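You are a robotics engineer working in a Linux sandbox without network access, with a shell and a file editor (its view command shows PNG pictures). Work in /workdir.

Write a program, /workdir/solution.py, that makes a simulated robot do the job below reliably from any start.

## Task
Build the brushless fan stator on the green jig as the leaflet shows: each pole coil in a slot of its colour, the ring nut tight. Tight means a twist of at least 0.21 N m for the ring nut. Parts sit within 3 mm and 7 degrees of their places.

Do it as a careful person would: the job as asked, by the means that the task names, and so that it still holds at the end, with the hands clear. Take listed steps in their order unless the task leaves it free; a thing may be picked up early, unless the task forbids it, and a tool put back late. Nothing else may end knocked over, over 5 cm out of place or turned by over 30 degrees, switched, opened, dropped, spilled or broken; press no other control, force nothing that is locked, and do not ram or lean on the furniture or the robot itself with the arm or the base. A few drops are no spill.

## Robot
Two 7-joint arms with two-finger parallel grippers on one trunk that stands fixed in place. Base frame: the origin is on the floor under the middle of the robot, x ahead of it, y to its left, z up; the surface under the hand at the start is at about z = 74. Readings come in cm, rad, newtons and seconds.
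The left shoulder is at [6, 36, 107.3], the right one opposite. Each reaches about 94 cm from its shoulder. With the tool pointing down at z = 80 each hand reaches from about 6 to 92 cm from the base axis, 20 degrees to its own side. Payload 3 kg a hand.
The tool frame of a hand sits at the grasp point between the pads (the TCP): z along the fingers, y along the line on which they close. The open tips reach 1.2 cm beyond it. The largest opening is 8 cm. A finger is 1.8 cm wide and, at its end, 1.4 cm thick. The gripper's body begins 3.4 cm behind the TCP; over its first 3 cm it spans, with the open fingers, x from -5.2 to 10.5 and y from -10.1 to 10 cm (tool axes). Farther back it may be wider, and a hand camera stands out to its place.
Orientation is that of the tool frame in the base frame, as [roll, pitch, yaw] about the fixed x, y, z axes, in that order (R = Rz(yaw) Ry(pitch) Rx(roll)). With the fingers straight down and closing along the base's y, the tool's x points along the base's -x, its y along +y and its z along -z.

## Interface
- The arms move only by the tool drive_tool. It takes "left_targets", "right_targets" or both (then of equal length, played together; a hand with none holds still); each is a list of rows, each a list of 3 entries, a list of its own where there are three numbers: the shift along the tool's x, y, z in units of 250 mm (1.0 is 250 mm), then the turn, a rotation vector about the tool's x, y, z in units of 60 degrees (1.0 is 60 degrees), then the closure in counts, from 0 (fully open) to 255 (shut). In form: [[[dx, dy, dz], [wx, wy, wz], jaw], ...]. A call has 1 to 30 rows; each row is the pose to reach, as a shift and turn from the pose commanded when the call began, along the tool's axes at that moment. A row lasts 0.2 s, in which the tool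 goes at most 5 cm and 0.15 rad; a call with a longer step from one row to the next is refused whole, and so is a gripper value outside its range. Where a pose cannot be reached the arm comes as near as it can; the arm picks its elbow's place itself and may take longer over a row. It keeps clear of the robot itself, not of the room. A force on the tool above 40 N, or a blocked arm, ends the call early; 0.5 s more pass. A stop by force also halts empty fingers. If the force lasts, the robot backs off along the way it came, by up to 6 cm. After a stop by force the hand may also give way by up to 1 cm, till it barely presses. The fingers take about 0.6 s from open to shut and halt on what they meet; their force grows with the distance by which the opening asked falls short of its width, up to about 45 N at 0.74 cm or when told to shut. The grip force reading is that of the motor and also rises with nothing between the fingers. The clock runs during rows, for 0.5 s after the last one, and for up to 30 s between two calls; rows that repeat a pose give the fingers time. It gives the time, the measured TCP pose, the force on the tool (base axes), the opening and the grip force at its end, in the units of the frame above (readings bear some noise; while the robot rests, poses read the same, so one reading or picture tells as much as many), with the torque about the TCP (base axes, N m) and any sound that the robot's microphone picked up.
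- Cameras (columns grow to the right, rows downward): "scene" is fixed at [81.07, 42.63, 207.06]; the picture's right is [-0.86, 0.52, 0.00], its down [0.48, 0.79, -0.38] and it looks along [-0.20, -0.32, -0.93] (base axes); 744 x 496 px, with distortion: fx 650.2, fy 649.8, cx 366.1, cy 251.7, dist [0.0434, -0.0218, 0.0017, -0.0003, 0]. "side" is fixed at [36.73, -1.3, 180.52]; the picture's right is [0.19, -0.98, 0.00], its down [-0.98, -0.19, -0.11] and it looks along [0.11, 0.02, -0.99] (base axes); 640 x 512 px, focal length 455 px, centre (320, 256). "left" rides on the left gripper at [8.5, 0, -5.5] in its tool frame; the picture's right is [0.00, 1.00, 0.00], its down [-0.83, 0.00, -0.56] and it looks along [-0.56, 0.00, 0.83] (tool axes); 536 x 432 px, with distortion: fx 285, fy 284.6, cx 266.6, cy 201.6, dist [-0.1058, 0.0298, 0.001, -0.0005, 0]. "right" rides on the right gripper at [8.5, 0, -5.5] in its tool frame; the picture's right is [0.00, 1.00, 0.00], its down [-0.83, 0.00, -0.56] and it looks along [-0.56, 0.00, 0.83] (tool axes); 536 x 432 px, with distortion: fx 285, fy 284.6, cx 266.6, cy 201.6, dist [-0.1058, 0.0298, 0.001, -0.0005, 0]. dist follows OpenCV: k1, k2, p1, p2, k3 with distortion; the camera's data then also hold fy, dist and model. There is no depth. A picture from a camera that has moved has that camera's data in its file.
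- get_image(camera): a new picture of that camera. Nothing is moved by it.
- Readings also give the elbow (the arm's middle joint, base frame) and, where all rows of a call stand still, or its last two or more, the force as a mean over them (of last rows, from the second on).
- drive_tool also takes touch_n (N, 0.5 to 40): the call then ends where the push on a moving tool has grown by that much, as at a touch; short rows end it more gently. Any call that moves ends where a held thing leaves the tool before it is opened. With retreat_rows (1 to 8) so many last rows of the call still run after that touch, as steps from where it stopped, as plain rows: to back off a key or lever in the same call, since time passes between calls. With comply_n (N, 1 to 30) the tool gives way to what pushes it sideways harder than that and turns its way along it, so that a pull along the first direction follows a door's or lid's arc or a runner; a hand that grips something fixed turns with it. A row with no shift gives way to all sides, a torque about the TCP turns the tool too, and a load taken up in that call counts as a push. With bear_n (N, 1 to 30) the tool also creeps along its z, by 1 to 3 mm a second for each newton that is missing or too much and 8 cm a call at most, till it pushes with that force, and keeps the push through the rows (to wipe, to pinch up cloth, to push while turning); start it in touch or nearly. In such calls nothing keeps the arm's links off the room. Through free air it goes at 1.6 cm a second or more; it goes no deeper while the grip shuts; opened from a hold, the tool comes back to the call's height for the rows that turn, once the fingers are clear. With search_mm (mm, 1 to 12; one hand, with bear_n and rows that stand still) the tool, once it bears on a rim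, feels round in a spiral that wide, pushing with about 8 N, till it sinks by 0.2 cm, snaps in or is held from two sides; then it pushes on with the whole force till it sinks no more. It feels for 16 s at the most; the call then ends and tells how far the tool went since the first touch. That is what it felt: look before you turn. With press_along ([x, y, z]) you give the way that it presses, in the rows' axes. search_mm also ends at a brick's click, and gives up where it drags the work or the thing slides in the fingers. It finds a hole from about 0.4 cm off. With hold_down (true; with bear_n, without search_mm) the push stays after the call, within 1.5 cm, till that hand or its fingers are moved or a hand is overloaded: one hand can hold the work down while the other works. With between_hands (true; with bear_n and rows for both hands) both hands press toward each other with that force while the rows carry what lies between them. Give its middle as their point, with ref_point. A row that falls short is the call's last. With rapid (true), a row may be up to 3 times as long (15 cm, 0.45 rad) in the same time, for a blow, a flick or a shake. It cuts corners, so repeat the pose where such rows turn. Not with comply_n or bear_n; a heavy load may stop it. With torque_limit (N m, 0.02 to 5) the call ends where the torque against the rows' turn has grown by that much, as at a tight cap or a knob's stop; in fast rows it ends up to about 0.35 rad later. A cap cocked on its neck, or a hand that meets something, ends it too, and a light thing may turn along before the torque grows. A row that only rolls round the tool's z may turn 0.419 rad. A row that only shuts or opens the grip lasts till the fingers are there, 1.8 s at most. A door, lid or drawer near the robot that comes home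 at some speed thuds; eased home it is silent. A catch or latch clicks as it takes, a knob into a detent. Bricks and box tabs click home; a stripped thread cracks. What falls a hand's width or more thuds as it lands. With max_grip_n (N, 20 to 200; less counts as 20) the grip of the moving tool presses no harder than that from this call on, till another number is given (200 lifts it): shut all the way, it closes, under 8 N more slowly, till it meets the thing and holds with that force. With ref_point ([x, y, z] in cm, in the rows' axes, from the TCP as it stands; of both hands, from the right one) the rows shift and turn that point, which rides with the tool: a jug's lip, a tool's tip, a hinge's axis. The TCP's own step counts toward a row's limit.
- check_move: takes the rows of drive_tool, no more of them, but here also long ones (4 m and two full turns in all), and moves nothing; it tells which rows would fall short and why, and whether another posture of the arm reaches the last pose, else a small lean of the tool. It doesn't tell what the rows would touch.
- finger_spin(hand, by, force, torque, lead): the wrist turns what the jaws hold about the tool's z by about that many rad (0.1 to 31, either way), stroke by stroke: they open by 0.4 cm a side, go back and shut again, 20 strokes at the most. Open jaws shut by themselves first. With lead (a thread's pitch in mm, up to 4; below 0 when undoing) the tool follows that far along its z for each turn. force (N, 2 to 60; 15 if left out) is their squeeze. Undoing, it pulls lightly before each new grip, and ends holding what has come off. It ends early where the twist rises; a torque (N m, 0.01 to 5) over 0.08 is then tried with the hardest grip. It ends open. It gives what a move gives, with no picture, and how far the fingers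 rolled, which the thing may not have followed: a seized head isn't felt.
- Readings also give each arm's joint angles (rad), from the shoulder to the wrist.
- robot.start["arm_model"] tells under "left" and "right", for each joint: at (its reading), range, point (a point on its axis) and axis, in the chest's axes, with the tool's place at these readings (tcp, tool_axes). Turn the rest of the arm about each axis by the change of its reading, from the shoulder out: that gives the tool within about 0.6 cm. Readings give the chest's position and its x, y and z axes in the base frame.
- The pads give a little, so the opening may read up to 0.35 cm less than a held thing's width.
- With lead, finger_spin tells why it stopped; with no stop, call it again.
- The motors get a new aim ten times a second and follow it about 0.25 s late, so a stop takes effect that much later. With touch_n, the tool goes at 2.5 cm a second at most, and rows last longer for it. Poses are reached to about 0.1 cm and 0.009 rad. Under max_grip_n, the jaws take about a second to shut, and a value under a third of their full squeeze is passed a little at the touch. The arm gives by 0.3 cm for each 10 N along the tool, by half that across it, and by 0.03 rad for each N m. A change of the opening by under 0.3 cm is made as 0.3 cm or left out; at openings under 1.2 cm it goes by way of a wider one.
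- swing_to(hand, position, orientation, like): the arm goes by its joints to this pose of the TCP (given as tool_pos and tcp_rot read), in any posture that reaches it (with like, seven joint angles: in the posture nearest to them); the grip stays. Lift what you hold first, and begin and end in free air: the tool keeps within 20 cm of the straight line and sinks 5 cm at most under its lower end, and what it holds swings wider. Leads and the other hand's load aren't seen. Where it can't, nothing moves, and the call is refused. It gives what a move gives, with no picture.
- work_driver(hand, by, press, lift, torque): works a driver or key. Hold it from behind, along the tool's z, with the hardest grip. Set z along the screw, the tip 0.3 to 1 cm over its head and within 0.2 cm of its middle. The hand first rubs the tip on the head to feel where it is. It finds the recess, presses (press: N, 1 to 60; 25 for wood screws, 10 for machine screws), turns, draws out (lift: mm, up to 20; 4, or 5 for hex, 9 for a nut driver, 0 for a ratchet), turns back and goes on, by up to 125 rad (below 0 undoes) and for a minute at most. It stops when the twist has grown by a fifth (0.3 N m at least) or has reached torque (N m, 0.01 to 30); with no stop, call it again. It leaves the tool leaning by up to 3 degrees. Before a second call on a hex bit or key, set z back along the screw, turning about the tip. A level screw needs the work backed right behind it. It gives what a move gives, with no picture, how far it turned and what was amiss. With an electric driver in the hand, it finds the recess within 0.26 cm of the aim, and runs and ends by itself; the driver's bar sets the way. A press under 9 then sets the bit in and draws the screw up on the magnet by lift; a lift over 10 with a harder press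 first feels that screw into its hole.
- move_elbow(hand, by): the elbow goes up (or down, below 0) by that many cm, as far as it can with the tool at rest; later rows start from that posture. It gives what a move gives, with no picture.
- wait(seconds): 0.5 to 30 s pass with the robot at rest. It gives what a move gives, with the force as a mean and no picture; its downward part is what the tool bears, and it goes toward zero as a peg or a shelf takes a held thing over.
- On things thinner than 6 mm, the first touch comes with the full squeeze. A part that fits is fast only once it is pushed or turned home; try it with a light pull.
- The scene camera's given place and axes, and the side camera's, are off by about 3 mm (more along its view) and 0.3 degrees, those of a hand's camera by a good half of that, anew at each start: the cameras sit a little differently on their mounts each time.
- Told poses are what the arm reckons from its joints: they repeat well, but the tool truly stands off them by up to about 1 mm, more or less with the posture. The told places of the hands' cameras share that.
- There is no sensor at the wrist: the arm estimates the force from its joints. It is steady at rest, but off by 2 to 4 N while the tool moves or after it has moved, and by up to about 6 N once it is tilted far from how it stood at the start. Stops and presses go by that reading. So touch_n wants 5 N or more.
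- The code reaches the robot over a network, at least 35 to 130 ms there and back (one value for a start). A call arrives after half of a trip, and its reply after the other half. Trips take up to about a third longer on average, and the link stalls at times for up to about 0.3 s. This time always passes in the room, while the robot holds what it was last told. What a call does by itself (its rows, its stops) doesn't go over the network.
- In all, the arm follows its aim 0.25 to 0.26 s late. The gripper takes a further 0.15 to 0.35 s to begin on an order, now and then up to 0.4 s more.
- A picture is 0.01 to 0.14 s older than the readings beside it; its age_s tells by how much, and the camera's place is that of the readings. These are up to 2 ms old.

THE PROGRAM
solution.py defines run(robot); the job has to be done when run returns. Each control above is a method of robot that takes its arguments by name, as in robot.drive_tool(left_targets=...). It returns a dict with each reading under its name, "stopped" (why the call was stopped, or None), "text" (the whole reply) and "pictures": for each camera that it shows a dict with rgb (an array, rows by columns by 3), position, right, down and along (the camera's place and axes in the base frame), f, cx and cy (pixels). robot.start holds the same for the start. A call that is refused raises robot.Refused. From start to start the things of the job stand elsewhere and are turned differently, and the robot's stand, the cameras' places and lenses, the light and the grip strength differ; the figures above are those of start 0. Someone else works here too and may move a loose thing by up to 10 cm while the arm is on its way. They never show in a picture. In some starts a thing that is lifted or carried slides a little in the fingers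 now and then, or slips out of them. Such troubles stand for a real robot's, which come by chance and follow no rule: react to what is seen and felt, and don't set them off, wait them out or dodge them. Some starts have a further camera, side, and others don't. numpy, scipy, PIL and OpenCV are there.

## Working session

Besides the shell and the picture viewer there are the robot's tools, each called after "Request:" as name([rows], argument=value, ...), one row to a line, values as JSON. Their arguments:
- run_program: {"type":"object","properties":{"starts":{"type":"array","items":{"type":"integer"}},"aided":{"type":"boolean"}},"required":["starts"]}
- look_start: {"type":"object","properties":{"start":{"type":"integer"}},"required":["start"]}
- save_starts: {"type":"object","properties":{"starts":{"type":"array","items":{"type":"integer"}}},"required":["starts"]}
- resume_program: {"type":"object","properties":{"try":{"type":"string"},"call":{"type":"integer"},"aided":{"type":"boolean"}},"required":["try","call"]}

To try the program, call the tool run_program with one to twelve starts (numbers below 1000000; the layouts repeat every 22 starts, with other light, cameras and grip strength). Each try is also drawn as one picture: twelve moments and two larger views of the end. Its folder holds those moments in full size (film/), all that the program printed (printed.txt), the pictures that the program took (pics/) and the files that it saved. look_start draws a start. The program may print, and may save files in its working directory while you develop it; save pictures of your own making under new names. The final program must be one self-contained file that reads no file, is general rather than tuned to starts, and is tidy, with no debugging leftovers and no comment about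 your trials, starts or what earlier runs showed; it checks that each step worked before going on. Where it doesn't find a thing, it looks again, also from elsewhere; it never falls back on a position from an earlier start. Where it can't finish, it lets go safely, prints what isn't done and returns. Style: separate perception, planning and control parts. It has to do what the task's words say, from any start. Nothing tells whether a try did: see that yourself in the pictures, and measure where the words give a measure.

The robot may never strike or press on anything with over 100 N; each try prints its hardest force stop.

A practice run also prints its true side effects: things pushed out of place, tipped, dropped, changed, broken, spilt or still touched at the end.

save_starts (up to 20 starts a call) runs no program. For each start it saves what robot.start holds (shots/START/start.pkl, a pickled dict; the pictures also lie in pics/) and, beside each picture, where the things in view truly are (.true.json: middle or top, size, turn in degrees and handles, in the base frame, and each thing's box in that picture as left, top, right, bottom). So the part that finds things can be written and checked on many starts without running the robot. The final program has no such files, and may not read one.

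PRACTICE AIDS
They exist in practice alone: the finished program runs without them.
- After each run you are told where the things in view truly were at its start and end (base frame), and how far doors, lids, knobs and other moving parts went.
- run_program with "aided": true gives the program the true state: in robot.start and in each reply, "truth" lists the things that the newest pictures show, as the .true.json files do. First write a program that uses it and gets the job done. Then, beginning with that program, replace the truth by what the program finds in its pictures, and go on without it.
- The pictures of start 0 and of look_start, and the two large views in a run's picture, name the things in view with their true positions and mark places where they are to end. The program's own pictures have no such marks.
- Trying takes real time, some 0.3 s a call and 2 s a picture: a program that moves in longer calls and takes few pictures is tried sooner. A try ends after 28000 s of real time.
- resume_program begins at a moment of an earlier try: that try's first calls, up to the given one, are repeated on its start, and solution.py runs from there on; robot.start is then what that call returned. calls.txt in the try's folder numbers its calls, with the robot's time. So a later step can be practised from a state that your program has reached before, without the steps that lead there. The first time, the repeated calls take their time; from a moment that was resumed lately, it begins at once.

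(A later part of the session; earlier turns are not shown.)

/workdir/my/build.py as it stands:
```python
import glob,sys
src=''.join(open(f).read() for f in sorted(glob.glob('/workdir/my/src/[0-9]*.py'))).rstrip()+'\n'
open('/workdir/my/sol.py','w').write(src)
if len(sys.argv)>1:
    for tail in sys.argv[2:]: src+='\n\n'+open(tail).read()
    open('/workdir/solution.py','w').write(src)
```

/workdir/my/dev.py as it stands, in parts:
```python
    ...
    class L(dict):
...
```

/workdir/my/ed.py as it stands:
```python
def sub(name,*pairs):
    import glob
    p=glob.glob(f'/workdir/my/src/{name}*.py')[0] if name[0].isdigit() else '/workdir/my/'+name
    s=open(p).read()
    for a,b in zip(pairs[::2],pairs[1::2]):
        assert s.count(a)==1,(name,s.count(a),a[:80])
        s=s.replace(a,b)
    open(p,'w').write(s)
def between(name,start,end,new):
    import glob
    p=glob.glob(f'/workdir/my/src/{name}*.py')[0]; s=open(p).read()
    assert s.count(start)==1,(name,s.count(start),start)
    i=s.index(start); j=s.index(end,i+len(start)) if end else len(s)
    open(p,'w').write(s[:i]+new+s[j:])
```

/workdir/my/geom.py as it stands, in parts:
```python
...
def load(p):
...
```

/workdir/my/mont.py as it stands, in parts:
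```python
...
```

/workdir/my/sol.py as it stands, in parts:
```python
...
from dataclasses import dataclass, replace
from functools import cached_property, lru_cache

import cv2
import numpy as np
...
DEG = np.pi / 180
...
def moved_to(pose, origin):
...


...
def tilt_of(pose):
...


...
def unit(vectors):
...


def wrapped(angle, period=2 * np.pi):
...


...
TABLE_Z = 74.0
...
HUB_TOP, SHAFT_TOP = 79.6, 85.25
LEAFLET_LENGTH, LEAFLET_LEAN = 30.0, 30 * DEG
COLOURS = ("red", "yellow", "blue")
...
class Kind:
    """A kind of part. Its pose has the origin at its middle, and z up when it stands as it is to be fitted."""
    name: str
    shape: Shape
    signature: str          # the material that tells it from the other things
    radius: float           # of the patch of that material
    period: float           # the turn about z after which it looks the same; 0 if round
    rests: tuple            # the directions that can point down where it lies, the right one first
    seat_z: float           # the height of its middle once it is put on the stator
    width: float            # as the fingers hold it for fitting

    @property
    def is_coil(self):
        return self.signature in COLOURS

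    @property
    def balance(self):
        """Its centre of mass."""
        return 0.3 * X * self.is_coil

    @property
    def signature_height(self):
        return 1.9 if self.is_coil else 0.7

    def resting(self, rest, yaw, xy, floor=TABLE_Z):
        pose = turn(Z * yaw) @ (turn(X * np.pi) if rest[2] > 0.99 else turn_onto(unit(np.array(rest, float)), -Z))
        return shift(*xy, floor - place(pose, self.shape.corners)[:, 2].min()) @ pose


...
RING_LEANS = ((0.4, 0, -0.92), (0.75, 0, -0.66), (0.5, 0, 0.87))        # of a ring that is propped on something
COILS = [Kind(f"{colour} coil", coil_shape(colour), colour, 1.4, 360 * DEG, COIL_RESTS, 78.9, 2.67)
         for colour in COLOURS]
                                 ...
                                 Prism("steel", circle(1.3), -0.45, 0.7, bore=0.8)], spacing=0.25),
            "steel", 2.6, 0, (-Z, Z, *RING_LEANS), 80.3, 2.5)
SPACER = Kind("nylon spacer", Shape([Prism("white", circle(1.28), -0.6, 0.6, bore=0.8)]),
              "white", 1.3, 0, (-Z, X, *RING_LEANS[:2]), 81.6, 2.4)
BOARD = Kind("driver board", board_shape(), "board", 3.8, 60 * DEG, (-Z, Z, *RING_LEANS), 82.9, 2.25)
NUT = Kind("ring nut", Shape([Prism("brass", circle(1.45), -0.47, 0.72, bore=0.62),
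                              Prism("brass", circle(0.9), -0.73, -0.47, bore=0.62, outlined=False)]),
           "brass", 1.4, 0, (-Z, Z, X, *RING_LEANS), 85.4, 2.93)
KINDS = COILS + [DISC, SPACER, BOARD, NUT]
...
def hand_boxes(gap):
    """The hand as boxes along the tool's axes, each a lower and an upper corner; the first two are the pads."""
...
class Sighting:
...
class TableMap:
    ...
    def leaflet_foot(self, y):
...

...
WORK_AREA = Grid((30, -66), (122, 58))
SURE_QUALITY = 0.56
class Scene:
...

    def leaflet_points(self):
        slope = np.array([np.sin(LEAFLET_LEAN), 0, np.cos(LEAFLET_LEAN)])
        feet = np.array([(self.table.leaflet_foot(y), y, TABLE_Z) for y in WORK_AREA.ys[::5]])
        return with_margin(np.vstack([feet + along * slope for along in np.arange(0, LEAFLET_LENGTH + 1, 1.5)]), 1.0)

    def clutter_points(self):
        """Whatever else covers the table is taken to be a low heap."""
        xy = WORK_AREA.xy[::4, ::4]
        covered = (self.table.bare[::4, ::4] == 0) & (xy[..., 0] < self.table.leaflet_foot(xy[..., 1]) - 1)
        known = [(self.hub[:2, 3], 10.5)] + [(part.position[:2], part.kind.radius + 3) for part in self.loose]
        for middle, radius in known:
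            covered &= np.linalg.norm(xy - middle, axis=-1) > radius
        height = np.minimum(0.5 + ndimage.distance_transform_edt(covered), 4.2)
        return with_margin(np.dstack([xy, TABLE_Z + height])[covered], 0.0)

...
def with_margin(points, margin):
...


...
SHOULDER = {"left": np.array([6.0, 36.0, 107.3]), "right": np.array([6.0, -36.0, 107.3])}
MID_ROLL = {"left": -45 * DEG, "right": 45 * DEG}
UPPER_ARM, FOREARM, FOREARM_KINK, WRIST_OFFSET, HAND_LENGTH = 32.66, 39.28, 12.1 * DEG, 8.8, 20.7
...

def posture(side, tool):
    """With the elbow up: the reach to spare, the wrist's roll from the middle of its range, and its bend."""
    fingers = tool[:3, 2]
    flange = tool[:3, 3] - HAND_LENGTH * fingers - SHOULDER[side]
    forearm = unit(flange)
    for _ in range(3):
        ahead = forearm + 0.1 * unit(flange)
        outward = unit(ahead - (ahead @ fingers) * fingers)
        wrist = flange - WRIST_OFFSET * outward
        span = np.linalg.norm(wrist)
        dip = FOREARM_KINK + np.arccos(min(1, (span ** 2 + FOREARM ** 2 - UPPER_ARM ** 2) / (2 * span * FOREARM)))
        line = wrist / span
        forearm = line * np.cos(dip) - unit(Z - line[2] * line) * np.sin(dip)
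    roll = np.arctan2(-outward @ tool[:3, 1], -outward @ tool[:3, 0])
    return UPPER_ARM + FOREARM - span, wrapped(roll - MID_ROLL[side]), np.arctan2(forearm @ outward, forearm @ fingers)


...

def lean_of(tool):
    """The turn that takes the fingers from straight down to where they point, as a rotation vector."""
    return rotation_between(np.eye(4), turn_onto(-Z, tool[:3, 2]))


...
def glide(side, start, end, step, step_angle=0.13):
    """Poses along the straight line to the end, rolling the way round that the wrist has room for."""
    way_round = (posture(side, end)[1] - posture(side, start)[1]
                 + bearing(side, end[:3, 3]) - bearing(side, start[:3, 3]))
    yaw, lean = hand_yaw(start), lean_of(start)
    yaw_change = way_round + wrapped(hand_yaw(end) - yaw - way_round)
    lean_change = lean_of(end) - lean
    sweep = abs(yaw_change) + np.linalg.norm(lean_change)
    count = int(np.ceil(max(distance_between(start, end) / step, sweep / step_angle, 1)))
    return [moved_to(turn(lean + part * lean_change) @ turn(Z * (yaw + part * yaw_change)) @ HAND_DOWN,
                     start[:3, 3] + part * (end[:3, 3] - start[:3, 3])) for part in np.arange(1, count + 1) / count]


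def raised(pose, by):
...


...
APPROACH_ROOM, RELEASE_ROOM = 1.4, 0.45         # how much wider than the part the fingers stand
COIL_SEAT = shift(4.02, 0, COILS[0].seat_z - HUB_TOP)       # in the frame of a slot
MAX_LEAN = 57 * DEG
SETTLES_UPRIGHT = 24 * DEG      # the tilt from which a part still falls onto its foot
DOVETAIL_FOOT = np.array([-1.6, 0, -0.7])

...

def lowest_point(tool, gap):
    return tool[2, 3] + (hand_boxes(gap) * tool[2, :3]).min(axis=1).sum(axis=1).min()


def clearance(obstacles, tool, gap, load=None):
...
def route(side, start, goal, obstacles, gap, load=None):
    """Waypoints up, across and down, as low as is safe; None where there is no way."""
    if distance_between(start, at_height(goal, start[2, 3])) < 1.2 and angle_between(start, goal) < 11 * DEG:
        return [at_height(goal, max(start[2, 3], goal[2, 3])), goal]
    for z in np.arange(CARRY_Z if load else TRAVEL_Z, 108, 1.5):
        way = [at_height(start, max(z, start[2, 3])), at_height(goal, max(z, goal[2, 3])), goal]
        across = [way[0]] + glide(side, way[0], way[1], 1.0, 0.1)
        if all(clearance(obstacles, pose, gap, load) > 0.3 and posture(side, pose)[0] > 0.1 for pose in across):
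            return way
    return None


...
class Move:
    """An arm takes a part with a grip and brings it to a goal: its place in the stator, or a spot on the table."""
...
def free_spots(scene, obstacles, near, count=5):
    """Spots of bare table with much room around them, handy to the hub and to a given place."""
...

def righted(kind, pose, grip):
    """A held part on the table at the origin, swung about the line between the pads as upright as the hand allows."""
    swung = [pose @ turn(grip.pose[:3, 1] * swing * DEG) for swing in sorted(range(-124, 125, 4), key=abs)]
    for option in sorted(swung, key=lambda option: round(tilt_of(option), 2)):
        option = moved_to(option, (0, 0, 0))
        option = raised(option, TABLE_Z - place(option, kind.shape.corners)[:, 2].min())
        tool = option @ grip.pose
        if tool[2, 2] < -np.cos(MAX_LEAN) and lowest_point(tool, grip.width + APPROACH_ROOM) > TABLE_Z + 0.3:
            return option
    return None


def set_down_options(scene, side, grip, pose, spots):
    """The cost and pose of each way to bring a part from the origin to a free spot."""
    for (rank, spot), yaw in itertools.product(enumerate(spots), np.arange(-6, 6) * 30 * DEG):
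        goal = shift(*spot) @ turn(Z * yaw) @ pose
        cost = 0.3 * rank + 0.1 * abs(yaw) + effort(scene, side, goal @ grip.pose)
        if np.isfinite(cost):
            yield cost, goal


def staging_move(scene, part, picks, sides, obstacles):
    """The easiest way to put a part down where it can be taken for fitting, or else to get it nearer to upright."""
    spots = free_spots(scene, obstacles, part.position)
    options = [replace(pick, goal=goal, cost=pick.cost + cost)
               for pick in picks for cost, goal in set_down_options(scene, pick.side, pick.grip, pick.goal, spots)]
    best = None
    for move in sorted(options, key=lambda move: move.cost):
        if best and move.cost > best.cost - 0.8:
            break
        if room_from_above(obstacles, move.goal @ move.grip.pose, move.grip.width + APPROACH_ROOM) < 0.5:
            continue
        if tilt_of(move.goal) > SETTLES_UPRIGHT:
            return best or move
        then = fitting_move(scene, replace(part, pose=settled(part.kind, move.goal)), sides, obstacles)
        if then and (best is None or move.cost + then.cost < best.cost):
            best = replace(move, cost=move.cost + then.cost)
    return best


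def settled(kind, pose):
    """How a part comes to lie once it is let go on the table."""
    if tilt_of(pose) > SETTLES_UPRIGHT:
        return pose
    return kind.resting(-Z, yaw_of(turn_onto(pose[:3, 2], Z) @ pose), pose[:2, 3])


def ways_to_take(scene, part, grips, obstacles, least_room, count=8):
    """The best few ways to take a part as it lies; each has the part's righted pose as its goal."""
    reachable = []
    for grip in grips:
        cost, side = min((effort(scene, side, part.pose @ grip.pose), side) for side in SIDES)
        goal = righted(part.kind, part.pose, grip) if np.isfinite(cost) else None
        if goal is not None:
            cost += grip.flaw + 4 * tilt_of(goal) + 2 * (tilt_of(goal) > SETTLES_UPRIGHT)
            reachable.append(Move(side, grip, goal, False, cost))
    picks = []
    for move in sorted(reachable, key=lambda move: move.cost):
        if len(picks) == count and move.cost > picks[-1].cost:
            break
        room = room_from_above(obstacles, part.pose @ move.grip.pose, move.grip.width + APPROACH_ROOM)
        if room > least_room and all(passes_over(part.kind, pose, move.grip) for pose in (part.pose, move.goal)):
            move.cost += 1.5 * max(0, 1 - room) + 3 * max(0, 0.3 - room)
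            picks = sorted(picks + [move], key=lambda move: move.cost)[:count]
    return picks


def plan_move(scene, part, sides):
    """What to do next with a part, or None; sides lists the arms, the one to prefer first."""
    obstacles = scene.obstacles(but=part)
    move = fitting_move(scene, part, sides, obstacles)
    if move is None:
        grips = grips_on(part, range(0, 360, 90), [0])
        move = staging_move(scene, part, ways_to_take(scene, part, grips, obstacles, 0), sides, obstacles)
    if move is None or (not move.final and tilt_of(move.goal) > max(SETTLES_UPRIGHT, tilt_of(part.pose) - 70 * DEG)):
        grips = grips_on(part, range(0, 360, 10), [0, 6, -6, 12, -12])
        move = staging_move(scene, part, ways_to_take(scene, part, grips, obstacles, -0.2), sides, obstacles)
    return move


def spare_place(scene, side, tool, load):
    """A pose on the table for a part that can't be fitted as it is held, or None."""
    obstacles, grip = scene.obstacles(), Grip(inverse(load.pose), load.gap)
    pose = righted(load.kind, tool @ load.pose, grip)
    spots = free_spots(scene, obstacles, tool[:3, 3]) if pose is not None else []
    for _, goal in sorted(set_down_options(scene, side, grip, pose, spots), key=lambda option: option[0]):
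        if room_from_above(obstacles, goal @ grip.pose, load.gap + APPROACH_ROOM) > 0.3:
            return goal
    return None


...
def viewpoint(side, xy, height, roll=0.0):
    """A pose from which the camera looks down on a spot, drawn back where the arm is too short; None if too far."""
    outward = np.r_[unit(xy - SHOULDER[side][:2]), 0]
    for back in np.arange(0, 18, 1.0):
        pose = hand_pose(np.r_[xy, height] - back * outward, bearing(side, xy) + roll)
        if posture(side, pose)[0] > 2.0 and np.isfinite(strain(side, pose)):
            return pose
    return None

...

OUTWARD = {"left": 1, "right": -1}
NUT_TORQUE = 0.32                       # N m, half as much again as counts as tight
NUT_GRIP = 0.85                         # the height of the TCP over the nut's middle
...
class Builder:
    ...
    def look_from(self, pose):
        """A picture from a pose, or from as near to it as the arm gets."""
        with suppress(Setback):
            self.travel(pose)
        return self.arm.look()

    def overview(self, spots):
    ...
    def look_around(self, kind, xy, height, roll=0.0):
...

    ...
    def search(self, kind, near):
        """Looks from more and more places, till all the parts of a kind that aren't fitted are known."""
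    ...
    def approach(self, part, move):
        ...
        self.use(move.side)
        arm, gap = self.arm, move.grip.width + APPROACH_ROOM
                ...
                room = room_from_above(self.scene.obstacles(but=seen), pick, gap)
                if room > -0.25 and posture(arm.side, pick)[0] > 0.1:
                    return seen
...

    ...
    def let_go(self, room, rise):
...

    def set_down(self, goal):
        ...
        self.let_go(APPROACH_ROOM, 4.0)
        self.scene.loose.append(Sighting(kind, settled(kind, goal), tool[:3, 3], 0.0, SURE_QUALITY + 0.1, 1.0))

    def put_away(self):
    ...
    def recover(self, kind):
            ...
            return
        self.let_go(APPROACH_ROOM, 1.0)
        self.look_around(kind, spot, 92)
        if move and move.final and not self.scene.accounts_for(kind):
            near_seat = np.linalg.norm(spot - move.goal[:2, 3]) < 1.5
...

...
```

```bash
cd /workdir/runs; grep -H "Setback" 00[7-9]*/printed.txt 01[0-7]*/printed.txt 2>/dev/null| grep -v purpose | cut -c1-150; cd ../my; cat dev.py | head -70; cat t18.py; python3 -c "
import pickle;L=pickle.load(open('layouts.pkl','rb'));print(type(L));
x=L[0] if not isinstance(L,dict) else L[list(L)[0]]; print(str(x)[:600])"
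```

```text
009_start0/printed.txt:Setback with the blue coil: stopped in row 5 (left hand): the held thing left the tool; the commanded pose is now the measured 
009_start0/printed.txt:Setback with the nylon spacer: the nylon spacer doesn't go down the shaft
009_start0/printed.txt:Setback with the nylon spacer: the nylon spacer doesn't go down the shaft
010_start1/printed.txt:Setback with the red coil: the fingers didn't get hold of the red coil
010_start3/printed.txt:Setback with the driver board: stopped in row 9 (right hand): the held thing left the tool; the commanded pose is now the measu
011_start11/printed.txt:Setback with the yellow coil: the fingers didn't get hold of the yellow coil
011_start4/printed.txt:Setback with the red coil: the fingers didn't get hold of the red coil
011_start6/printed.txt:Setback with the red coil: the fingers met something over the red coil
011_start7/printed.txt:Setback with the driver board: stopped in row 5 (right hand): the held thing left the tool; the commanded pose is now the measu
013_start17/printed.txt:Setback with the clamp disc: it doesn't go down the shaft
013_start17/printed.txt:Setback with the nylon spacer: it doesn't go down the shaft
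013_start17/printed.txt:Setback with the nylon spacer: it doesn't go down the shaft
013_start17/printed.txt:Setback with the ring nut: it doesn't go down the shaft
013_start5/printed.txt:Setback with the yellow coil: stopped in row 11 (left hand): the held thing left the tool; the commanded pose is now the measur
013_start5/printed.txt:Setback with the yellow coil: stopped in row 6 (left hand): the held thing left the tool; the commanded pose is now the measure
013_start5/printed.txt:Setback with the blue coil: stopped in row 12 (right hand): the held thing left the tool; the commanded pose is now the measure
013_start5/printed.txt:Setback with the nylon spacer: the left arm fell short
013_start8/printed.txt:Setback with the red coil: the fingers didn't get hold of it
013_start9/printed.txt:Setback with the red coil: the fingers didn't get hold of it
013_start9/printed.txt:Setback with the blue coil: stopped in row 7 (left hand): the held thing left the tool; the commanded pose is now the measured 
017_start10/printed.txt:Setback with the blue coil: stopped in row 5 (left hand): the held thing left the tool; the commanded pose is now the measured
017_start15/printed.txt:Setback with the red coil: stopped in row 5 (right hand): the held thing left the tool; the commanded pose is now the measured
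017_start15/printed.txt:Setback with the blue coil: stopped in row 7 (left hand): the held thing left the tool; the commanded pose is now the measured
017_start15/printed.txt:Setback with the blue coil: the fingers met something on the way down
017_start8/printed.txt:Setback with the yellow coil: the fingers didn't get hold of it
import sys,json,glob,pickle,time,os
sys.path.insert(0,'/workdir/my')
import numpy as np, cv2
np.set_printoptions(precision=3,suppress=True,linewidth=200)
from sol import *
KIND={k.name:k for k in KINDS}
import sol
from mont import mont
def picture(p):
    d=json.load(open(p.replace('.png','.json'))); d['rgb']=cv2.imread(p)[...,::-1].copy(); return d
def rest(x,y,z,yaw): return shift(x,y,z)@turn(Z*yaw*DEG)
def overlay(view,items,size=400,pad=1.25,gamma=0.7):
    uv=view.project(place(items[0][1],items[0][0].corners)); c=(uv.max(0)+uv.min(0))/2; h=max((uv.max(0)-uv.min(0)).max()/2*pad,12)
    s=size/(2*h); M=np.array([[s,0,size/2-s*c[0]],[0,s,size/2-s*c[1]]])
    im=cv2.warpAffine((255*np.clip(view.rgb[...,::-1]*.55,0,1)**gamma).astype(np.uint8),M,(size,size),flags=cv2.INTER_CUBIC)
    for (shape,pose),col in zip(items,[(0,255,0),(255,255,0),(255,0,255)]):
        pts,_=view.edges_of(shape,pose)
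        for q in view.project(pts): cv2.circle(im,tuple(np.round((M[:,:2]@q+M[:,2])*8).astype(int).tolist()),8,col,-1,cv2.LINE_AA,3)
    return im
def targets(view,shape,pose,grey=1.0,width=1.0):
    points,normals=view.edges_of(shape,pose); pixels=view.project(points); local=place(inverse(pose),points)
    lev=sample(view.level,pixels[:,None]); offsets=np.linspace(-2.5,2.5,21)*width
    for _ in range(5):
        c=view.steepness(pixels[:,None]+offsets[:,None]*normals[:,None],normals[:,None],grey)/lev
        pull=c**2*np.exp(-.5*(offsets/width)**2)+1e-9; pixels=pixels+normals*(pull@offsets/pull.sum(1))[:,None]
    w=pull.max(1)/(pull.max(1)+.04**2)
    return local,normals,pixels,w
def kind_of(name): return name.replace(' pole','')
def truths(p):
    return [(kind_of(t['name']),rest(*t['centre'],t['yaw'])) for t in json.load(open(p.replace('.png','.true.json')))['things'] if kind_of(t['name']) in KIND]
def scatter(sets,xr,yr,xs,ys,size=700):
    im=np.full((size,size,3),255,np.uint8)
    f=lambda x,y:(int((x-xr[0])/(xr[1]-xr[0])*size),int((yr[1]-y)/(yr[1]-yr[0])*size))
    for x in np.arange(np.ceil(xr[0]/xs)*xs,xr[1],xs): cv2.line(im,f(x,yr[0]),f(x,yr[1]),(220,220,220)); cv2.putText(im,f'{x:.3g}',(f(x,0)[0],size-3),0,.4,(0,0,0))
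    for y in np.arange(np.ceil(yr[0]/ys)*ys,yr[1],ys): cv2.line(im,f(xr[0],y),f(xr[1],y),(220,220,220)); cv2.putText(im,f'{y:.3g}',(2,f(0,y)[1]),0,.4,(0,0,0))
    for x,y,c in sets:
        for a,b in zip(x,y): cv2.circle(im,f(a,b),1,c,-1)
    return im

def run_pics(run): return [f for f in sorted(glob.glob(f'/workdir/runs/{run}/pics/*.png'),key=lambda f:int(os.path.basename(f).split('_')[0])) if not os.path.basename(f).startswith('000_')]
def side_of(f): return 'left' if 'left' in os.path.basename(f) else 'right'
def layout(s):
    L=pickle.load(open('/workdir/my/layouts.pkl','rb'))[s%22]
    return [(kind_of(t['name']),rest(*t['centre'],t['yaw'])) for t in L.values() if kind_of(t['name']) in KIND or t['name']=='stator hub']
def plain_views(run):
    tc={}; out=[]
    for f in run_pics(run):
        p=picture(f); s=side_of(f)
        if s not in tc: tc[s]=table_colour(p)
        out.append(View(p,8,np.zeros(3),tc[s]))
    return out

def load_run(run):
    """n -> (View, meta)"""
    fs=run_pics(run); meta=[json.loads(l) for l in open(f'/workdir/runs/{run}/pics.jsonl')]; tc={}; out={}
    class L(dict):
        def __missing__(s,n):
            m=meta[n-1]; sd=m['side']
            if sd not in tc: tc[sd]=table_colour(picture(fs[[q['side'] for q in meta].index(sd)]))
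            s[n]=View(picture(fs[n-1]),m['gap'],np.array(m['mount']),tc[sd]); return s[n]
    return L(),{m['n']:m for m in meta}
def true_pose(m,name,near):
    c=[t for t in m['truth'] if kind_of(t['name'])==name]
    if not c: return None
    t=min(c,key=lambda t:np.linalg.norm(np.array(t['centre'])-near)); return rest(*t['centre'],t['yaw'])
def scene_of(run):
    V,M=load_run(run); vs=[V[n] for n in range(1,5)]; sc=Scene(vs,find_hub(vs,WORK_AREA)); return sc,V,M
def draw_scene(sc,k=1):
    im=cv2.resize(cv2.cvtColor(sc.table.bare*200,cv2.COLOR_GRAY2BGR),None,fx=k,fy=k)
    f=lambda p:(int((p[1]+66)*4*k),int((p[0]-30)*4*k))
from dev import *
def P(p):
    e = Rotation.from_matrix(p[:3, :3]).as_euler("xyz", degrees=True)
    return "(%.1f %.1f %.2f|%.0f %.0f %.0f)" % (*p[:3, 3], *e)
def show(sc,part):
    t=time.process_time(); m=plan_move(sc,part,['left','right']); t=time.process_time()-t
    if m is None: print(part.kind.name,P(part.pose),'tilt %.0f'%np.degrees(tilt_of(part.pose)),'NONE %.0fs'%t); return
    print(part.kind.name,P(part.pose),'tilt %.0f'%np.degrees(tilt_of(part.pose)),m.side,'final' if m.final else 'stage',P(part.pose@m.grip.pose),'w%.1f f%.1f'%(m.grip.width,m.grip.flaw),'->',P(m.goal@m.grip.pose),'tilt %.0f c%.1f %.0fs'%(np.degrees(tilt_of(m.goal)),m.cost,t)); return m
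if __name__=='__main__':
    sc=cached_scene('018_start15')
    for name in ('blue coil','ring nut','nylon spacer','clamp disc','driver board'):
        K=KIND[name]
        for r in K.rests[:5 if K.is_coil else 3]+(K.rests[5:9] if K.is_coil else ()):
            part=Sighting(K,K.resting(r,0.7,(58,20)),np.zeros(3),1,.8,1); sc.loose.append(part); show(sc,part); sc.forget(part)
    sc=cached_scene('018_start5'); K=KIND['red coil']
    sc.loose=[p for p in sc.loose if p.kind is not K]
    for x,y,a in ((85.5,.7,-159),(89.6,-6,-156),(91.6,-3.9,-81)):
        part=Sighting(K,K.resting(-Z,a*DEG,(x,y)),np.zeros(3),1,.8,1); sc.loose.append(part); show(sc,part); sc.forget(part)
<class 'dict'>
{('red pole coil', (74.8, 12.0, 75.5)): {'name': 'red pole coil', 'centre': [74.8, 12.0, 75.5], 'size': [4.0, 4.6, 3.0], 'yaw': 108.0, 'tilt': 0, 'foot_top_z': [74.0, 77.0], 'box': [287, 128, 305, 148]}, ('yellow pole coil', (76.9, 29.1, 75.5)): {'name': 'yellow pole coil', 'centre': [76.9, 29.1, 75.5], 'size': [4.0, 4.6, 3.0], 'yaw': 28.0, 'tilt': 0, 'foot_top_z': [74.0, 77.0], 'box': [220, 106, 236, 121]}, ('blue pole coil', (65.3, 30.5, 75.5)): {'name': 'blue pole coil', 'centre': [65.3, 30.5, 75.5], 'size': [4.0, 4.6, 3.0], 'yaw': 133.0, 'tilt': 0, 'foot_top_z': [74.0, 77.0], 'box': [205, 
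```

```bash
cd /workdir/my; python3 - <<'E'
import pickle,numpy as np
L=pickle.load(open('layouts.pkl','rb'))
for s in range(22):
    l=L[s].values(); hub=[t for t in l if t['name']=='stator hub'][0]['centre']
    P=np.array([t['centre'] for t in l if any(k in t['name'] for k in ('coil','disc','spacer','board','nut'))])
    lf=[(t['centre'],t['yaw']) for t in l if t['name']=='leaflet']
    print(s,hub[:2],P.min(0)[:2],P.max(0)[:2],lf)
E
sed -n 70,100p dev.py; grep -n -i "nut" ../runs/019_start1[689]/log.txt | cut -c1-210 | tail -50
```

```text
0 [65.7, 3.0] [ 41.  -18.3] [79.6 30.5] []
1 [70.7, -7.0] [ 44.5 -37.6] [85.8 18.9] []
2 [65.7, -17.0] [ 47.5 -48.2] [76.6  5.4] []
3 [65.7, -2.0] [ 43.7 -26.6] [77.8 18.1] []
4 [65.7, -7.0] [ 38.1 -26.8] [82.3 19.3] []
5 [75.7, -2.0] [ 52.7 -28.4] [85.5 24.1] []
6 [65.7, -12.0] [ 46.7 -36.6] [83.2 15.6] []
7 [75.7, -17.0] [ 51.8 -43.2] [85.  14.9] []
8 [65.7, 3.0] [ 46.2 -15.6] [79.4 35.7] []
9 [65.7, -12.0] [ 47.6 -41.1] [80.5 20. ] []
10 [75.7, -2.0] [ 54.3 -28.1] [85.5 26.1] []
    f=lambda p:(int((p[1]+66)*4*k),int((p[0]-30)*4*k))
    for y,x in zip(WORK_AREA.ys,sc.table.foot_x): cv2.circle(im,f((x,y)),1,(0,0,255))
    for p in sc.clutter_points(): cv2.circle(im,f(p),0,(255,120,0))
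    for p in sc.loose: cv2.circle(im,f(p.position),int(8*k),(0,255,0) if sc.doubt(p)<0 else (0,160,255))
    return im[::-1,::-1].copy()
def cached_scene(run,fresh=False):
    f=f'/tmp/sc_{run}.pkl'
    if fresh or not os.path.exists(f):
        sc=scene_of(run)[0]; pickle.dump(dict(hub=sc.hub,table=sc.table,loose=[(p.kind.name,p.pose,p.quality) for p in sc.loose]),open(f,'wb'))
    d=pickle.load(open(f,'rb')); sc=Scene.__new__(Scene); sc.hub=d['hub']; sc.table=d['table']; sc.fitted=[]; sc.mishaps=[]
    sc.loose=[Sighting(KIND[k],P,np.zeros(3),1,q,1) for k,P,q in d['loose']]
    sc.leaflets,sc.clutter=sc.leaflet_points(),sc.clutter_points(); return sc
../runs/019_start16/log.txt:1:67 c23 bearings {'left': '(65.72 -17.05 79.60|0 0 90)', 'right': '(65.66 -17.05 79.60|0 0 90)'} [[-0.1, -0.07, -0.0], [-0.17, -0.1, 0.2]] driver board 0.74 [ 74. -38.]|yellow coil 
../runs/019_start16/log.txt:174:963 c366 PRINT Stopped: the clamp disc couldn't be fitted. Not done: fit the clamp disc, fit the nylon spacer, fit the driver board, fit the ring nut, tighten the ring nut.
../runs/019_start18/log.txt:1:58 c23 bearings {'left': '(70.66 -12.00 79.60|0 0 90)', 'right': '(70.69 -12.10 79.60|0 0 90)'} [[0.06, 0.21, 0.11], [-0.11, 0.05, -0.16]] driver board 0.90 [ 82. -23.]|red coil 0.
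../runs/019_start18/log.txt:200:1103 c442 PRINT Stopped: the clamp disc couldn't be fitted. Not done: fit the clamp disc, fit the nylon spacer, fit the driver board, fit the ring nut, tighten the ring nut.
../runs/019_start19/log.txt:1:58 c23 bearings {'left': '(65.71 3.02 79.60|0 0 90)', 'right': '(65.70 2.94 79.60|0 0 90)'} [[-0.06, -0.08, 0.24], [-0.04, 0.08, 0.54]] driver board 0.89 [78. -8.]|red coil 0.75 [7
../runs/019_start19/log.txt:154:892 c339 CHOOSE ring nut (75.61 -21.70 74.73|-0 0 0) right final pick (75.61 -21.70 75.73|-180 -0 -120) w2.9 f0.0 goal (65.71 3.02 85.40|0 0 -0) t0>0 cpu 0
../runs/019_start19/log.txt:158:909 c348 DROP ring nut (70.50 -8.07 90.12|-1 -21 2) r 11.9
../runs/019_start19/log.txt:159:914 c351 PRINT Setback with the ring nut: dropped on purpose
../runs/019_start19/log.txt:161:919 c355 CHOOSE ring nut (82.64 -15.59 75.45|-174 86 77) right stage pick (81.99 -16.69 76.29|170 -55 70) w3.0 f0.9 goal (76.00 -16.00 74.89|-5 10 55) t94>11 cpu 17
../runs/019_start19/log.txt:164:953 c362 PRINT Setback with the ring nut: the fingers didn't get hold of it
../runs/019_start19/log.txt:166:963 c367 CHOOSE ring nut (81.35 -11.46 75.44|-176 89 130) right stage pick (80.71 -11.77 76.56|-168 10 -152) w1.8 f0.6 goal (76.00 -14.00 75.46|85 79 94) t91>89 cpu 17
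../runs/019_start19/log.txt:168:985 c370 CHOOSE ring nut (81.49 -11.72 75.46|132 89 -102) right stage pick (80.56 -10.89 76.22|-171 -50 -51) w3.0 f1.1 goal (76.00 -14.00 74.91|5 11 82) t91>12 cpu 16
../runs/019_start19/log.txt:171:1016 c376 PRINT Setback with the ring nut: the fingers didn't get hold of it
../runs/019_start19/log.txt:173:1024 c380 CHOOSE ring nut (83.56 -14.33 74.73|-0 -0 4) right stage pick (82.68 -14.39 75.79|-180 20 -176) w2.9 f0.3 goal (76.00 -14.00 74.73|-0 -0 64) t0>0 cpu 1
../runs/019_start19/log.txt:178:1045 c390 CHOOSE ring nut (76.00 -14.00 74.73|0 0 64) right final pick (76.00 -14.00 75.73|-180 0 -116) w2.9 f0.0 goal (65.71 3.02 85.40|0 0 60) t0>0 cpu 0
../runs/019_start19/log.txt:184:1068 c406  DONE pic71 ring nut q0.37 [ 0.    0.   -0.27] 2deg TRUE [65.7, 3.0, 84.3] y-157.0 t180
../runs/019_start19/log.txt:186:1077 c412  FELT ring nut False
../runs/019_start19/log.txt:187:1077 c412 PRINT Setback with the ring nut: it isn't on its seat
../runs/019_start19/log.txt:189:1082 c417  DONE pic73 ring nut q0.35 [ 0.02 -0.04 -0.22] 2deg TRUE [65.7, 3.0, 84.3] y-157.0 t180
../runs/019_start19/log.txt:191:1091 c423  FELT ring nut False
../runs/019_start19/log.txt:195:1113 c434 CHOOSE ring nut (65.69 2.90 84.30|-179 2 -5) left stage pick (65.74 3.49 85.35|180 30 85) w2.9 f0.2 goal (62.00 -12.00 75.51|-95 0 -63) t177>95 cpu 1
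../runs/019_start19/log.txt:199:1150 c445 CHOOSE ring nut (62.00 -12.00 75.51|-95 0 -63) left stage pick (62.63 -11.67 75.99|180 20 27) w2.9 f0.1 goal (62.00 -12.00 75.02|-23 0 -62) t95>23 cpu 2
../runs/019_start19/log.txt:204:1172 c455 CHOOSE ring nut (62.00 -12.00 74.73|0 0 -62) left final pick (62.00 -12.00 75.73|-180 0 103) w2.9 f0.0 goal (65.71 3.02 85.40|0 0 -60) t0>0 cpu 0
../runs/019_start19/log.txt:210:1198 c471  DONE pic82 ring nut q0.72 [-0.05  0.04  0.05] 1deg TRUE [65.7, 3.0, 85.4] y85.0 t0
../runs/019_start19/log.txt:211:1198 c471 PRINT The stator is built and its ring nut is tight.Traceback (most recent call last):
  File "<stdin>", line 4, in <module>
IndexError: list index out of range
```

```bash
cd /workdir/my; python3 - <<'E'
import json
last={}
for l in open('/workdir/runs/019_start16/pics.jsonl'):
    m=json.loads(l)
    for t in m['truth']:
        if 'leaflet' in t['name']:
            k=(t['name'],round(t['centre'][1]/10)); v=(t['centre'],t['yaw'],t['size'],t.get('tilt'))
            if last.get(k)!=v: print(m['n'],m['call'],m['side'],t['name'],v); last[k]=v
E
grep -n "CHOOSE" ../runs/019_start16/log.txt | cut -c1-200 | grep left
```

```text
2 4 right leaflet ([92.2, -19.3, 87.3], -91.0, [42.0, 19.3, 26.5], 0)
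4 9 left leaflet ([76.6, 49.0, 87.3], -90.0, [42.0, 19.3, 26.5], 0)
27 77 left leaflet ([76.5, 49.0, 87.3], -90.0, [42.0, 19.3, 26.5], 0)
28 79 left leaflet ([76.3, 49.0, 87.3], -91.0, [42.0, 19.3, 26.5], 0)
23:251 c74 CHOOSE red coil (82.86 18.34 75.55|93 -19 -175) left stage pick (82.78 18.37 75.85|180 10 96) w4.3 f0.3 goal (74.00 12.00 76.04|28 -9 143) t93>29 cpu 17
26:295 c79 CHOOSE red coil (82.83 18.42 75.61|-88 -21 -170) left stage pick (82.70 17.86 76.11|174 -10 102) w4.4 f0.9 goal (74.00 12.00 76.12|-43 -13 171) t88>44 cpu 21
31:342 c89 CHOOSE red coil (74.00 12.00 76.12|-43 -13 171) left stage pick (73.96 11.53 76.25|-180 -15 95) w4.3 f0.4 goal (68.00 8.00 75.50|-0 -0 136) t44>0 cpu 2
33:348 c92 CHOOSE red coil (73.50 13.11 75.49|0 -0 -176) left stage pick (73.21 13.08 75.69|-180 0 -176) w2.7 f0.1 goal (68.00 8.00 75.49|0 -0 94) t0>0 cpu 3
130:793 c275 CHOOSE blue coil (60.12 -1.94 75.49|-0 -0 -28) left final pick (60.43 -2.10 76.39|-180 0 152) w2.7 f0.0 goal (62.25 -19.07 78.90|0 0 -150) t0>0 cpu 0
153:912 c326 CHOOSE clamp disc (56.00 -32.00 76.84|-180 84 -60) left stage pick (55.96 -31.93 77.02|180 25 119) w5.8 f0.3 goal (50.00 -28.00 75.67|-0 20 -1) t96>20 cpu 2
```

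```bash
cd /workdir/my; cp -r src src_v2; cat > p1.py <<'E'
from ed import *
sub('20','LEAFLET_LENGTH, LEAFLET_LEAN = 30.0, 30 * DEG','LEAFLET_TOP, LEAFLET_HEEL = np.array([15.0, 0, 26.0]), np.array([19.5, 0, 0])       # both from its foot',
 '''    width: float            # as the fingers hold it for fitting
''','''    width: float            # as the fingers hold it for fitting
    steadiness: float       # the tilt from which it surely falls back onto its foot
''','COIL_RESTS, 78.9, 2.67)','COIL_RESTS, 78.9, 2.67, 24 * DEG)','80.3, 2.5)','80.3, 2.5, 72 * DEG)','81.6, 2.4)','81.6, 2.4, 45 * DEG)','82.9, 2.25)','82.9, 2.25, 72 * DEG)','85.4, 2.93)','85.4, 2.93, 45 * DEG)')
between('40','    def leaflet_points','    def clutter_points','''    def leaflet_points(self):
        """A leaflet leans back on a prop, so it has a face and two flanks."""
        feet = np.array([(self.table.leaflet_foot(y), y, TABLE_Z) for y in WORK_AREA.ys[::5]])
        ends = feet[(np.abs(np.gradient(feet[:, 0])) > 2) & (feet[:, 0] < 100)]
        lines = [(feet, LEAFLET_TOP)] + [(ends, corner) for corner in np.linspace(LEAFLET_HEEL, LEAFLET_TOP, 12)]
        return with_margin(np.vstack([foot + share * to for foot, to in lines for share in np.linspace(0, 1, 21)]), 1.0)

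''')
sub('50','MID_ROLL = ','OUTWARD = {"left": 1, "right": -1}\nMID_ROLL = ')
sub('80','OUTWARD = {"left": 1, "right": -1}\n','')
between('50','def posture','def lean_of','''class Posture(NamedTuple):
    spare: float            # the reach that is left
    roll: float             # of the hand, from the middle of its range
    bend: float             # of the wrist
    twist: float            # of the forearm


def posture(side, tool):
    """How an arm stands for a pose, with its elbow up."""
    fingers = tool[:3, 2]
    flange = tool[:3, 3] - HAND_LENGTH * fingers - SHOULDER[side]
    forearm = unit(flange)
    for _ in range(3):
        ahead = forearm + 0.1 * unit(flange)
        outward = unit(ahead - (ahead @ fingers) * fingers)
        wrist = flange - WRIST_OFFSET * outward
        span = np.linalg.norm(wrist)
        dip = FOREARM_KINK + np.arccos(min(1, (span ** 2 + FOREARM ** 2 - UPPER_ARM ** 2) / (2 * span * FOREARM)))
        line = wrist / span
        forearm = line * np.cos(dip) - unit(Z - line[2] * line) * np.sin(dip)
    roll = np.arctan2(-outward @ tool[:3, 1], -outward @ tool[:3, 0])
    level = np.linalg.det([outward, fingers, (-wrist[1], wrist[0], 0)]) / np.hypot(*wrist[:2])
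    return Posture(UPPER_ARM + FOREARM - span, wrapped(roll - MID_ROLL[side]),
                   np.arctan2(forearm @ outward, forearm @ fingers), np.arccos(np.clip(level, -1, 1)))


def strain(side, tool):
    """A cost for how awkward a pose is for an arm; infinite where it is out of reach or in the other arm's way."""
    spare, roll, bend, twist = posture(side, tool)
    lean = np.arccos(np.clip(-tool[2, 2], -1, 1))
    across = -OUTWARD[side] * (tool[1, 3] - HAND_LENGTH * tool[1, 2])
    if (spare < 0.2 or abs(roll) > 160 * DEG or bend < min(lean, 20 * DEG) or across > 26
            or twist > min(90 * DEG, 195 * DEG - 2 * lean)):
        return np.inf
    return 1 / spare + max(0, abs(roll) - 110 * DEG) / (40 * DEG) + 0.2 * abs(roll) + 2 * lean


''')
sub('10','from functools import cached_property, lru_cache\n','from functools import cached_property, lru_cache\nfrom typing import NamedTuple\n')
sub('50','(posture(side, end)[1] - posture(side, start)[1]','(posture(side, end).roll - posture(side, start).roll')
sub('60','posture(side, pose)[0] > 0.1','posture(side, pose).spare > 0.1','posture(side, pose)[0] > 2.0','posture(side, pose).spare > 2.0',
 'MAX_LEAN = 57 * DEG\nSETTLES_UPRIGHT = 24 * DEG      # the tilt from which a part still falls onto its foot\n','MAX_LEAN, MAX_DROP = 78 * DEG, 2.2\n',
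 '''def lowest_point(tool, gap):
    return tool[2, 3] + (hand_boxes(gap) * tool[2, :3]).min(axis=1).sum(axis=1).min()
''','''def lowest_point(tool, gap):
    """The height of the hand's lowest corner, for one pose or for an array of them."""
    return tool[..., 2, 3] + (hand_boxes(gap) * tool[..., 2, None, None, None, :3][..., 0, :, :, :]).min(axis=-2).sum(axis=-1).min(axis=-1)
''')
sub('60','tool[..., 2, None, None, None, :3][..., 0, :, :, :]).min(axis=-2).sum(axis=-1).min(axis=-1)','tool[..., 2:3, None, :3]).min(axis=-2).sum(axis=-1).min(axis=-1)')
sub('80','posture(arm.side, pick)[0] > 0.1','posture(arm.side, pick).spare > 0.1')
between('60','def righted','def set_down_options','''def askew(kind, tilt):
    """A cost for putting a part down at a tilt; far higher where it won't fall onto its foot."""
    return np.where(tilt > kind.steadiness, 4 + 2 * tilt, 1.5 * (tilt / kind.steadiness) ** 2)


def righted(kind, pose, grip):
    """A held part over the origin, swung about the line between the pads till it can be let go: cost and pose.

    Where the hand can't get low enough at the lean that this takes, the part is let go a little above the table.
    """
    swings = np.tile(np.eye(4), (63, 1, 1))
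    swings[:, :3, :3] = Rotation.from_rotvec(np.outer(np.arange(-31, 32) * 4 * DEG, grip.pose[:3, 1])).as_matrix()
    poses = moved_to(pose, (0, 0, 0)) @ swings
    poses[:, 2, 3] = TABLE_Z - (poses[:, 2, :3] @ kind.shape.corners.T).min(axis=1)
    tools = poses @ grip.pose
    tilt, lean = np.arccos(np.clip([poses[:, 2, 2], -tools[:, 2, 2]], -1, 1))
    too_low = TABLE_Z + 0.3 - lowest_point(tools, grip.width + APPROACH_ROOM)
    drop = np.where(too_low > 0, too_low + 0.5, 0)
    allowed = (lean < MAX_LEAN) & (drop <= MAX_DROP * (tilt <= kind.steadiness))
    cost = np.where(allowed, askew(kind, tilt) + drop, np.inf)
    best = np.argmin(cost + 2 * lean)
    return cost[best], raised(poses[best], drop[best])


''')
sub('60','if tilt_of(move.goal) > SETTLES_UPRIGHT:','if tilt_of(move.goal) > part.kind.steadiness:','if tilt_of(pose) > SETTLES_UPRIGHT:','if tilt_of(pose) > kind.steadiness:',
'''        goal = righted(part.kind, part.pose, grip) if np.isfinite(cost) else None
        if goal is not None:
            cost += grip.flaw + 4 * tilt_of(goal) + 2 * (tilt_of(goal) > SETTLES_UPRIGHT)
            reachable.append(Move(side, grip, goal, False, cost))
''','''        goal_cost, goal = righted(part.kind, part.pose, grip) if np.isfinite(cost) else (np.inf, None)
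        if np.isfinite(goal_cost):
            reachable.append(Move(side, grip, goal, False, cost + grip.flaw + goal_cost))
''','max(SETTLES_UPRIGHT, tilt_of(part.pose) - 70 * DEG)','max(part.kind.steadiness, tilt_of(part.pose) - 70 * DEG)',
'''    pose = righted(load.kind, tool @ load.pose, grip)
    spots = free_spots(scene, obstacles, tool[:3, 3]) if pose is not None else []
''','''    cost, pose = righted(load.kind, tool @ load.pose, grip)
    spots = free_spots(scene, obstacles, tool[:3, 3]) if np.isfinite(cost) else []
''')
sub('80','''        self.scene.loose.append(Sighting(kind, settled(kind, goal), tool[:3, 3], 0.0, SURE_QUALITY + 0.1, 1.0))
''','''        if tilt_of(goal) < 10 * DEG:
            self.scene.loose.append(Sighting(kind, settled(kind, goal), tool[:3, 3], 0.0, SURE_QUALITY + 0.1, 1.0))
        else:
            self.search(kind, goal[:2, 3])
''','''        self.let_go(APPROACH_ROOM, 1.0)
        self.look_around(kind, spot, 92)
''','''        with suppress(Setback):
            self.let_go(APPROACH_ROOM, 1.0)
        self.look_around(kind, spot, 92)
''')
E
python3 p1.py; python3 build.py; python3 t18.py
```

```text
blue coil (58.0 20.0 75.49|0 0 40) tilt 0 left final (58.3 20.2 76.39|180 0 -140) w2.7 f0.0 -> (69.5 0.1 79.80|-180 0 -150) tilt 0 c0.9 0s
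blue coil (58.0 20.0 75.49|180 0 40) tilt 180 left stage (58.0 20.1 76.21|-174 10 131) w4.1 f0.0 -> (57.8 19.4 76.85|-169 -58 61) tilt 112 c10.7 13s
blue coil (58.0 20.0 75.99|-40 90 0) tilt 90 left stage (58.7 20.6 77.21|180 15 40) w2.7 f0.7 -> (57.7 19.1 76.99|180 -61 70) tilt 14 c5.5 1s
blue coil (58.0 20.0 76.00|40 -90 0) tilt 90 left stage (57.4 19.5 77.86|180 -45 40) w4.6 f1.9 -> (58.6 21.6 76.76|-180 35 70) tilt 10 c6.5 1s
blue coil (58.0 20.0 75.53|-90 -22 62) tilt 90 right stage (57.6 20.4 75.85|180 -35 -28) w4.3 f0.8 -> (58.2 20.0 76.56|180 33 -58) tilt 22 c6.0 1s
blue coil (58.0 20.0 76.08|-180 45 -140) tilt 135 left stage (58.0 20.1 77.03|174 15 49) w2.9 f0.6 -> (57.4 19.4 76.59|170 -53 58) tilt 67 c9.8 12s
blue coil (58.0 20.0 75.69|180 -34 -140) tilt 146 right stage (57.5 19.9 76.69|167 24 -125) w4.3 f1.2 -> (65.2 17.5 76.75|160 -53 17) tilt 69 c12.0 13s
blue coil (58.0 20.0 76.07|-137 0 40) tilt 137 left stage (58.0 20.1 76.79|-174 5 131) w4.1 f0.0 -> (58.1 19.4 76.88|-171 -51 93) tilt 81 c9.1 13s
blue coil (58.0 20.0 76.07|-43 0 40) tilt 43 left stage (58.0 20.0 76.27|180 5 130) w4.0 f0.0 -> (58.0 19.9 75.81|-180 -31 70) tilt 7 c2.3 0s
ring nut (58.0 20.0 74.73|0 0 40) tilt 0 left final (58.0 20.0 75.73|180 0 115) w2.9 f0.0 -> (65.7 -2.1 86.40|180 0 105) tilt 0 c0.2 0s
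ring nut (58.0 20.0 74.72|180 0 40) tilt 180 right stage (58.0 19.9 75.62|180 5 -90) w2.9 f0.1 -> (57.3 20.0 76.19|180 -47 0) tilt 128 c10.9 4s
ring nut (58.0 20.0 75.45|-40 90 0) tilt 90 left stage (58.5 20.4 76.06|180 10 40) w2.9 f0.1 -> (57.9 19.8 75.97|180 -50 70) tilt 30 c3.6 1s
nylon spacer (58.0 20.0 74.60|0 0 40) tilt 0 left final (58.0 20.0 75.60|180 0 115) w2.4 f0.0 -> (65.7 -2.1 82.60|180 0 105) tilt 0 c0.2 0s
nylon spacer (58.0 20.0 75.28|-40 90 0) tilt 90 left stage (58.4 20.3 75.69|180 10 40) w2.6 f0.1 -> (58.0 19.9 75.82|180 -50 70) tilt 30 c3.5 1s
nylon spacer (58.0 20.0 75.06|-0 23 40) tilt 23 left stage (58.0 20.0 75.55|180 0 40) w2.6 f0.0 -> (58.0 20.0 75.55|180 0 100) tilt 23 c1.1 1s
clamp disc (58.0 20.0 74.70|0 0 40) tilt 0 left final (58.0 20.0 75.70|180 0 115) w2.5 f0.0 -> (65.7 -2.1 81.30|180 0 105) tilt 0 c0.2 0s
clamp disc (58.0 20.0 74.70|180 0 40) tilt 180 left stage (58.1 20.2 75.88|180 10 50) w5.8 f0.3 -> (57.4 19.3 77.06|180 -50 50) tilt 120 c11.0 6s
clamp disc (58.0 20.0 75.80|-0 23 40) tilt 23 left stage (58.4 20.3 77.00|180 0 40) w2.6 f0.2 -> (57.9 20.5 77.00|180 0 100) tilt 23 c1.1 1s
driver board (58.0 20.0 74.70|0 0 40) tilt 0 left final (58.0 20.0 75.70|180 0 115) w2.2 f0.0 -> (65.7 -2.1 83.90|180 0 105) tilt 0 c0.2 0s
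driver board (58.0 20.0 74.70|180 0 40) tilt 180 NONE 2s
driver board (58.0 20.0 76.32|-0 23 40) tilt 23 left stage (58.4 20.3 77.52|180 0 40) w2.4 f0.3 -> (57.9 20.5 77.52|180 0 100) tilt 23 c1.1 0s
red coil (85.5 0.7 75.49|0 0 -159) tilt 0 left stage (85.0 0.8 77.25|167 -24 -13) w3.8 f1.5 -> (58.3 -3.7 77.38|167 -21 -134) tilt 4 c9.1 12s
red coil (89.6 -6.0 75.49|0 0 -156) tilt 0 right stage (88.2 -6.6 76.71|-180 30 -156) w4.6 f2.1 -> (69.1 -16.8 77.02|180 22 -36) tilt 8 c9.8 1s
red coil (91.6 -3.9 75.49|0 0 -81) tilt 0 NONE 9s/workdir/my/t18.py:14: UserWarning: Gimbal lock detected. Setting third angle to zero since it is not possible to uniquely determine all angles.
  part=Sighting(K,K.resting(r,0.7,(58,20)),np.zeros(3),1,.8,1); sc.loose.append(part); show(sc,part); sc.forget(part)
```

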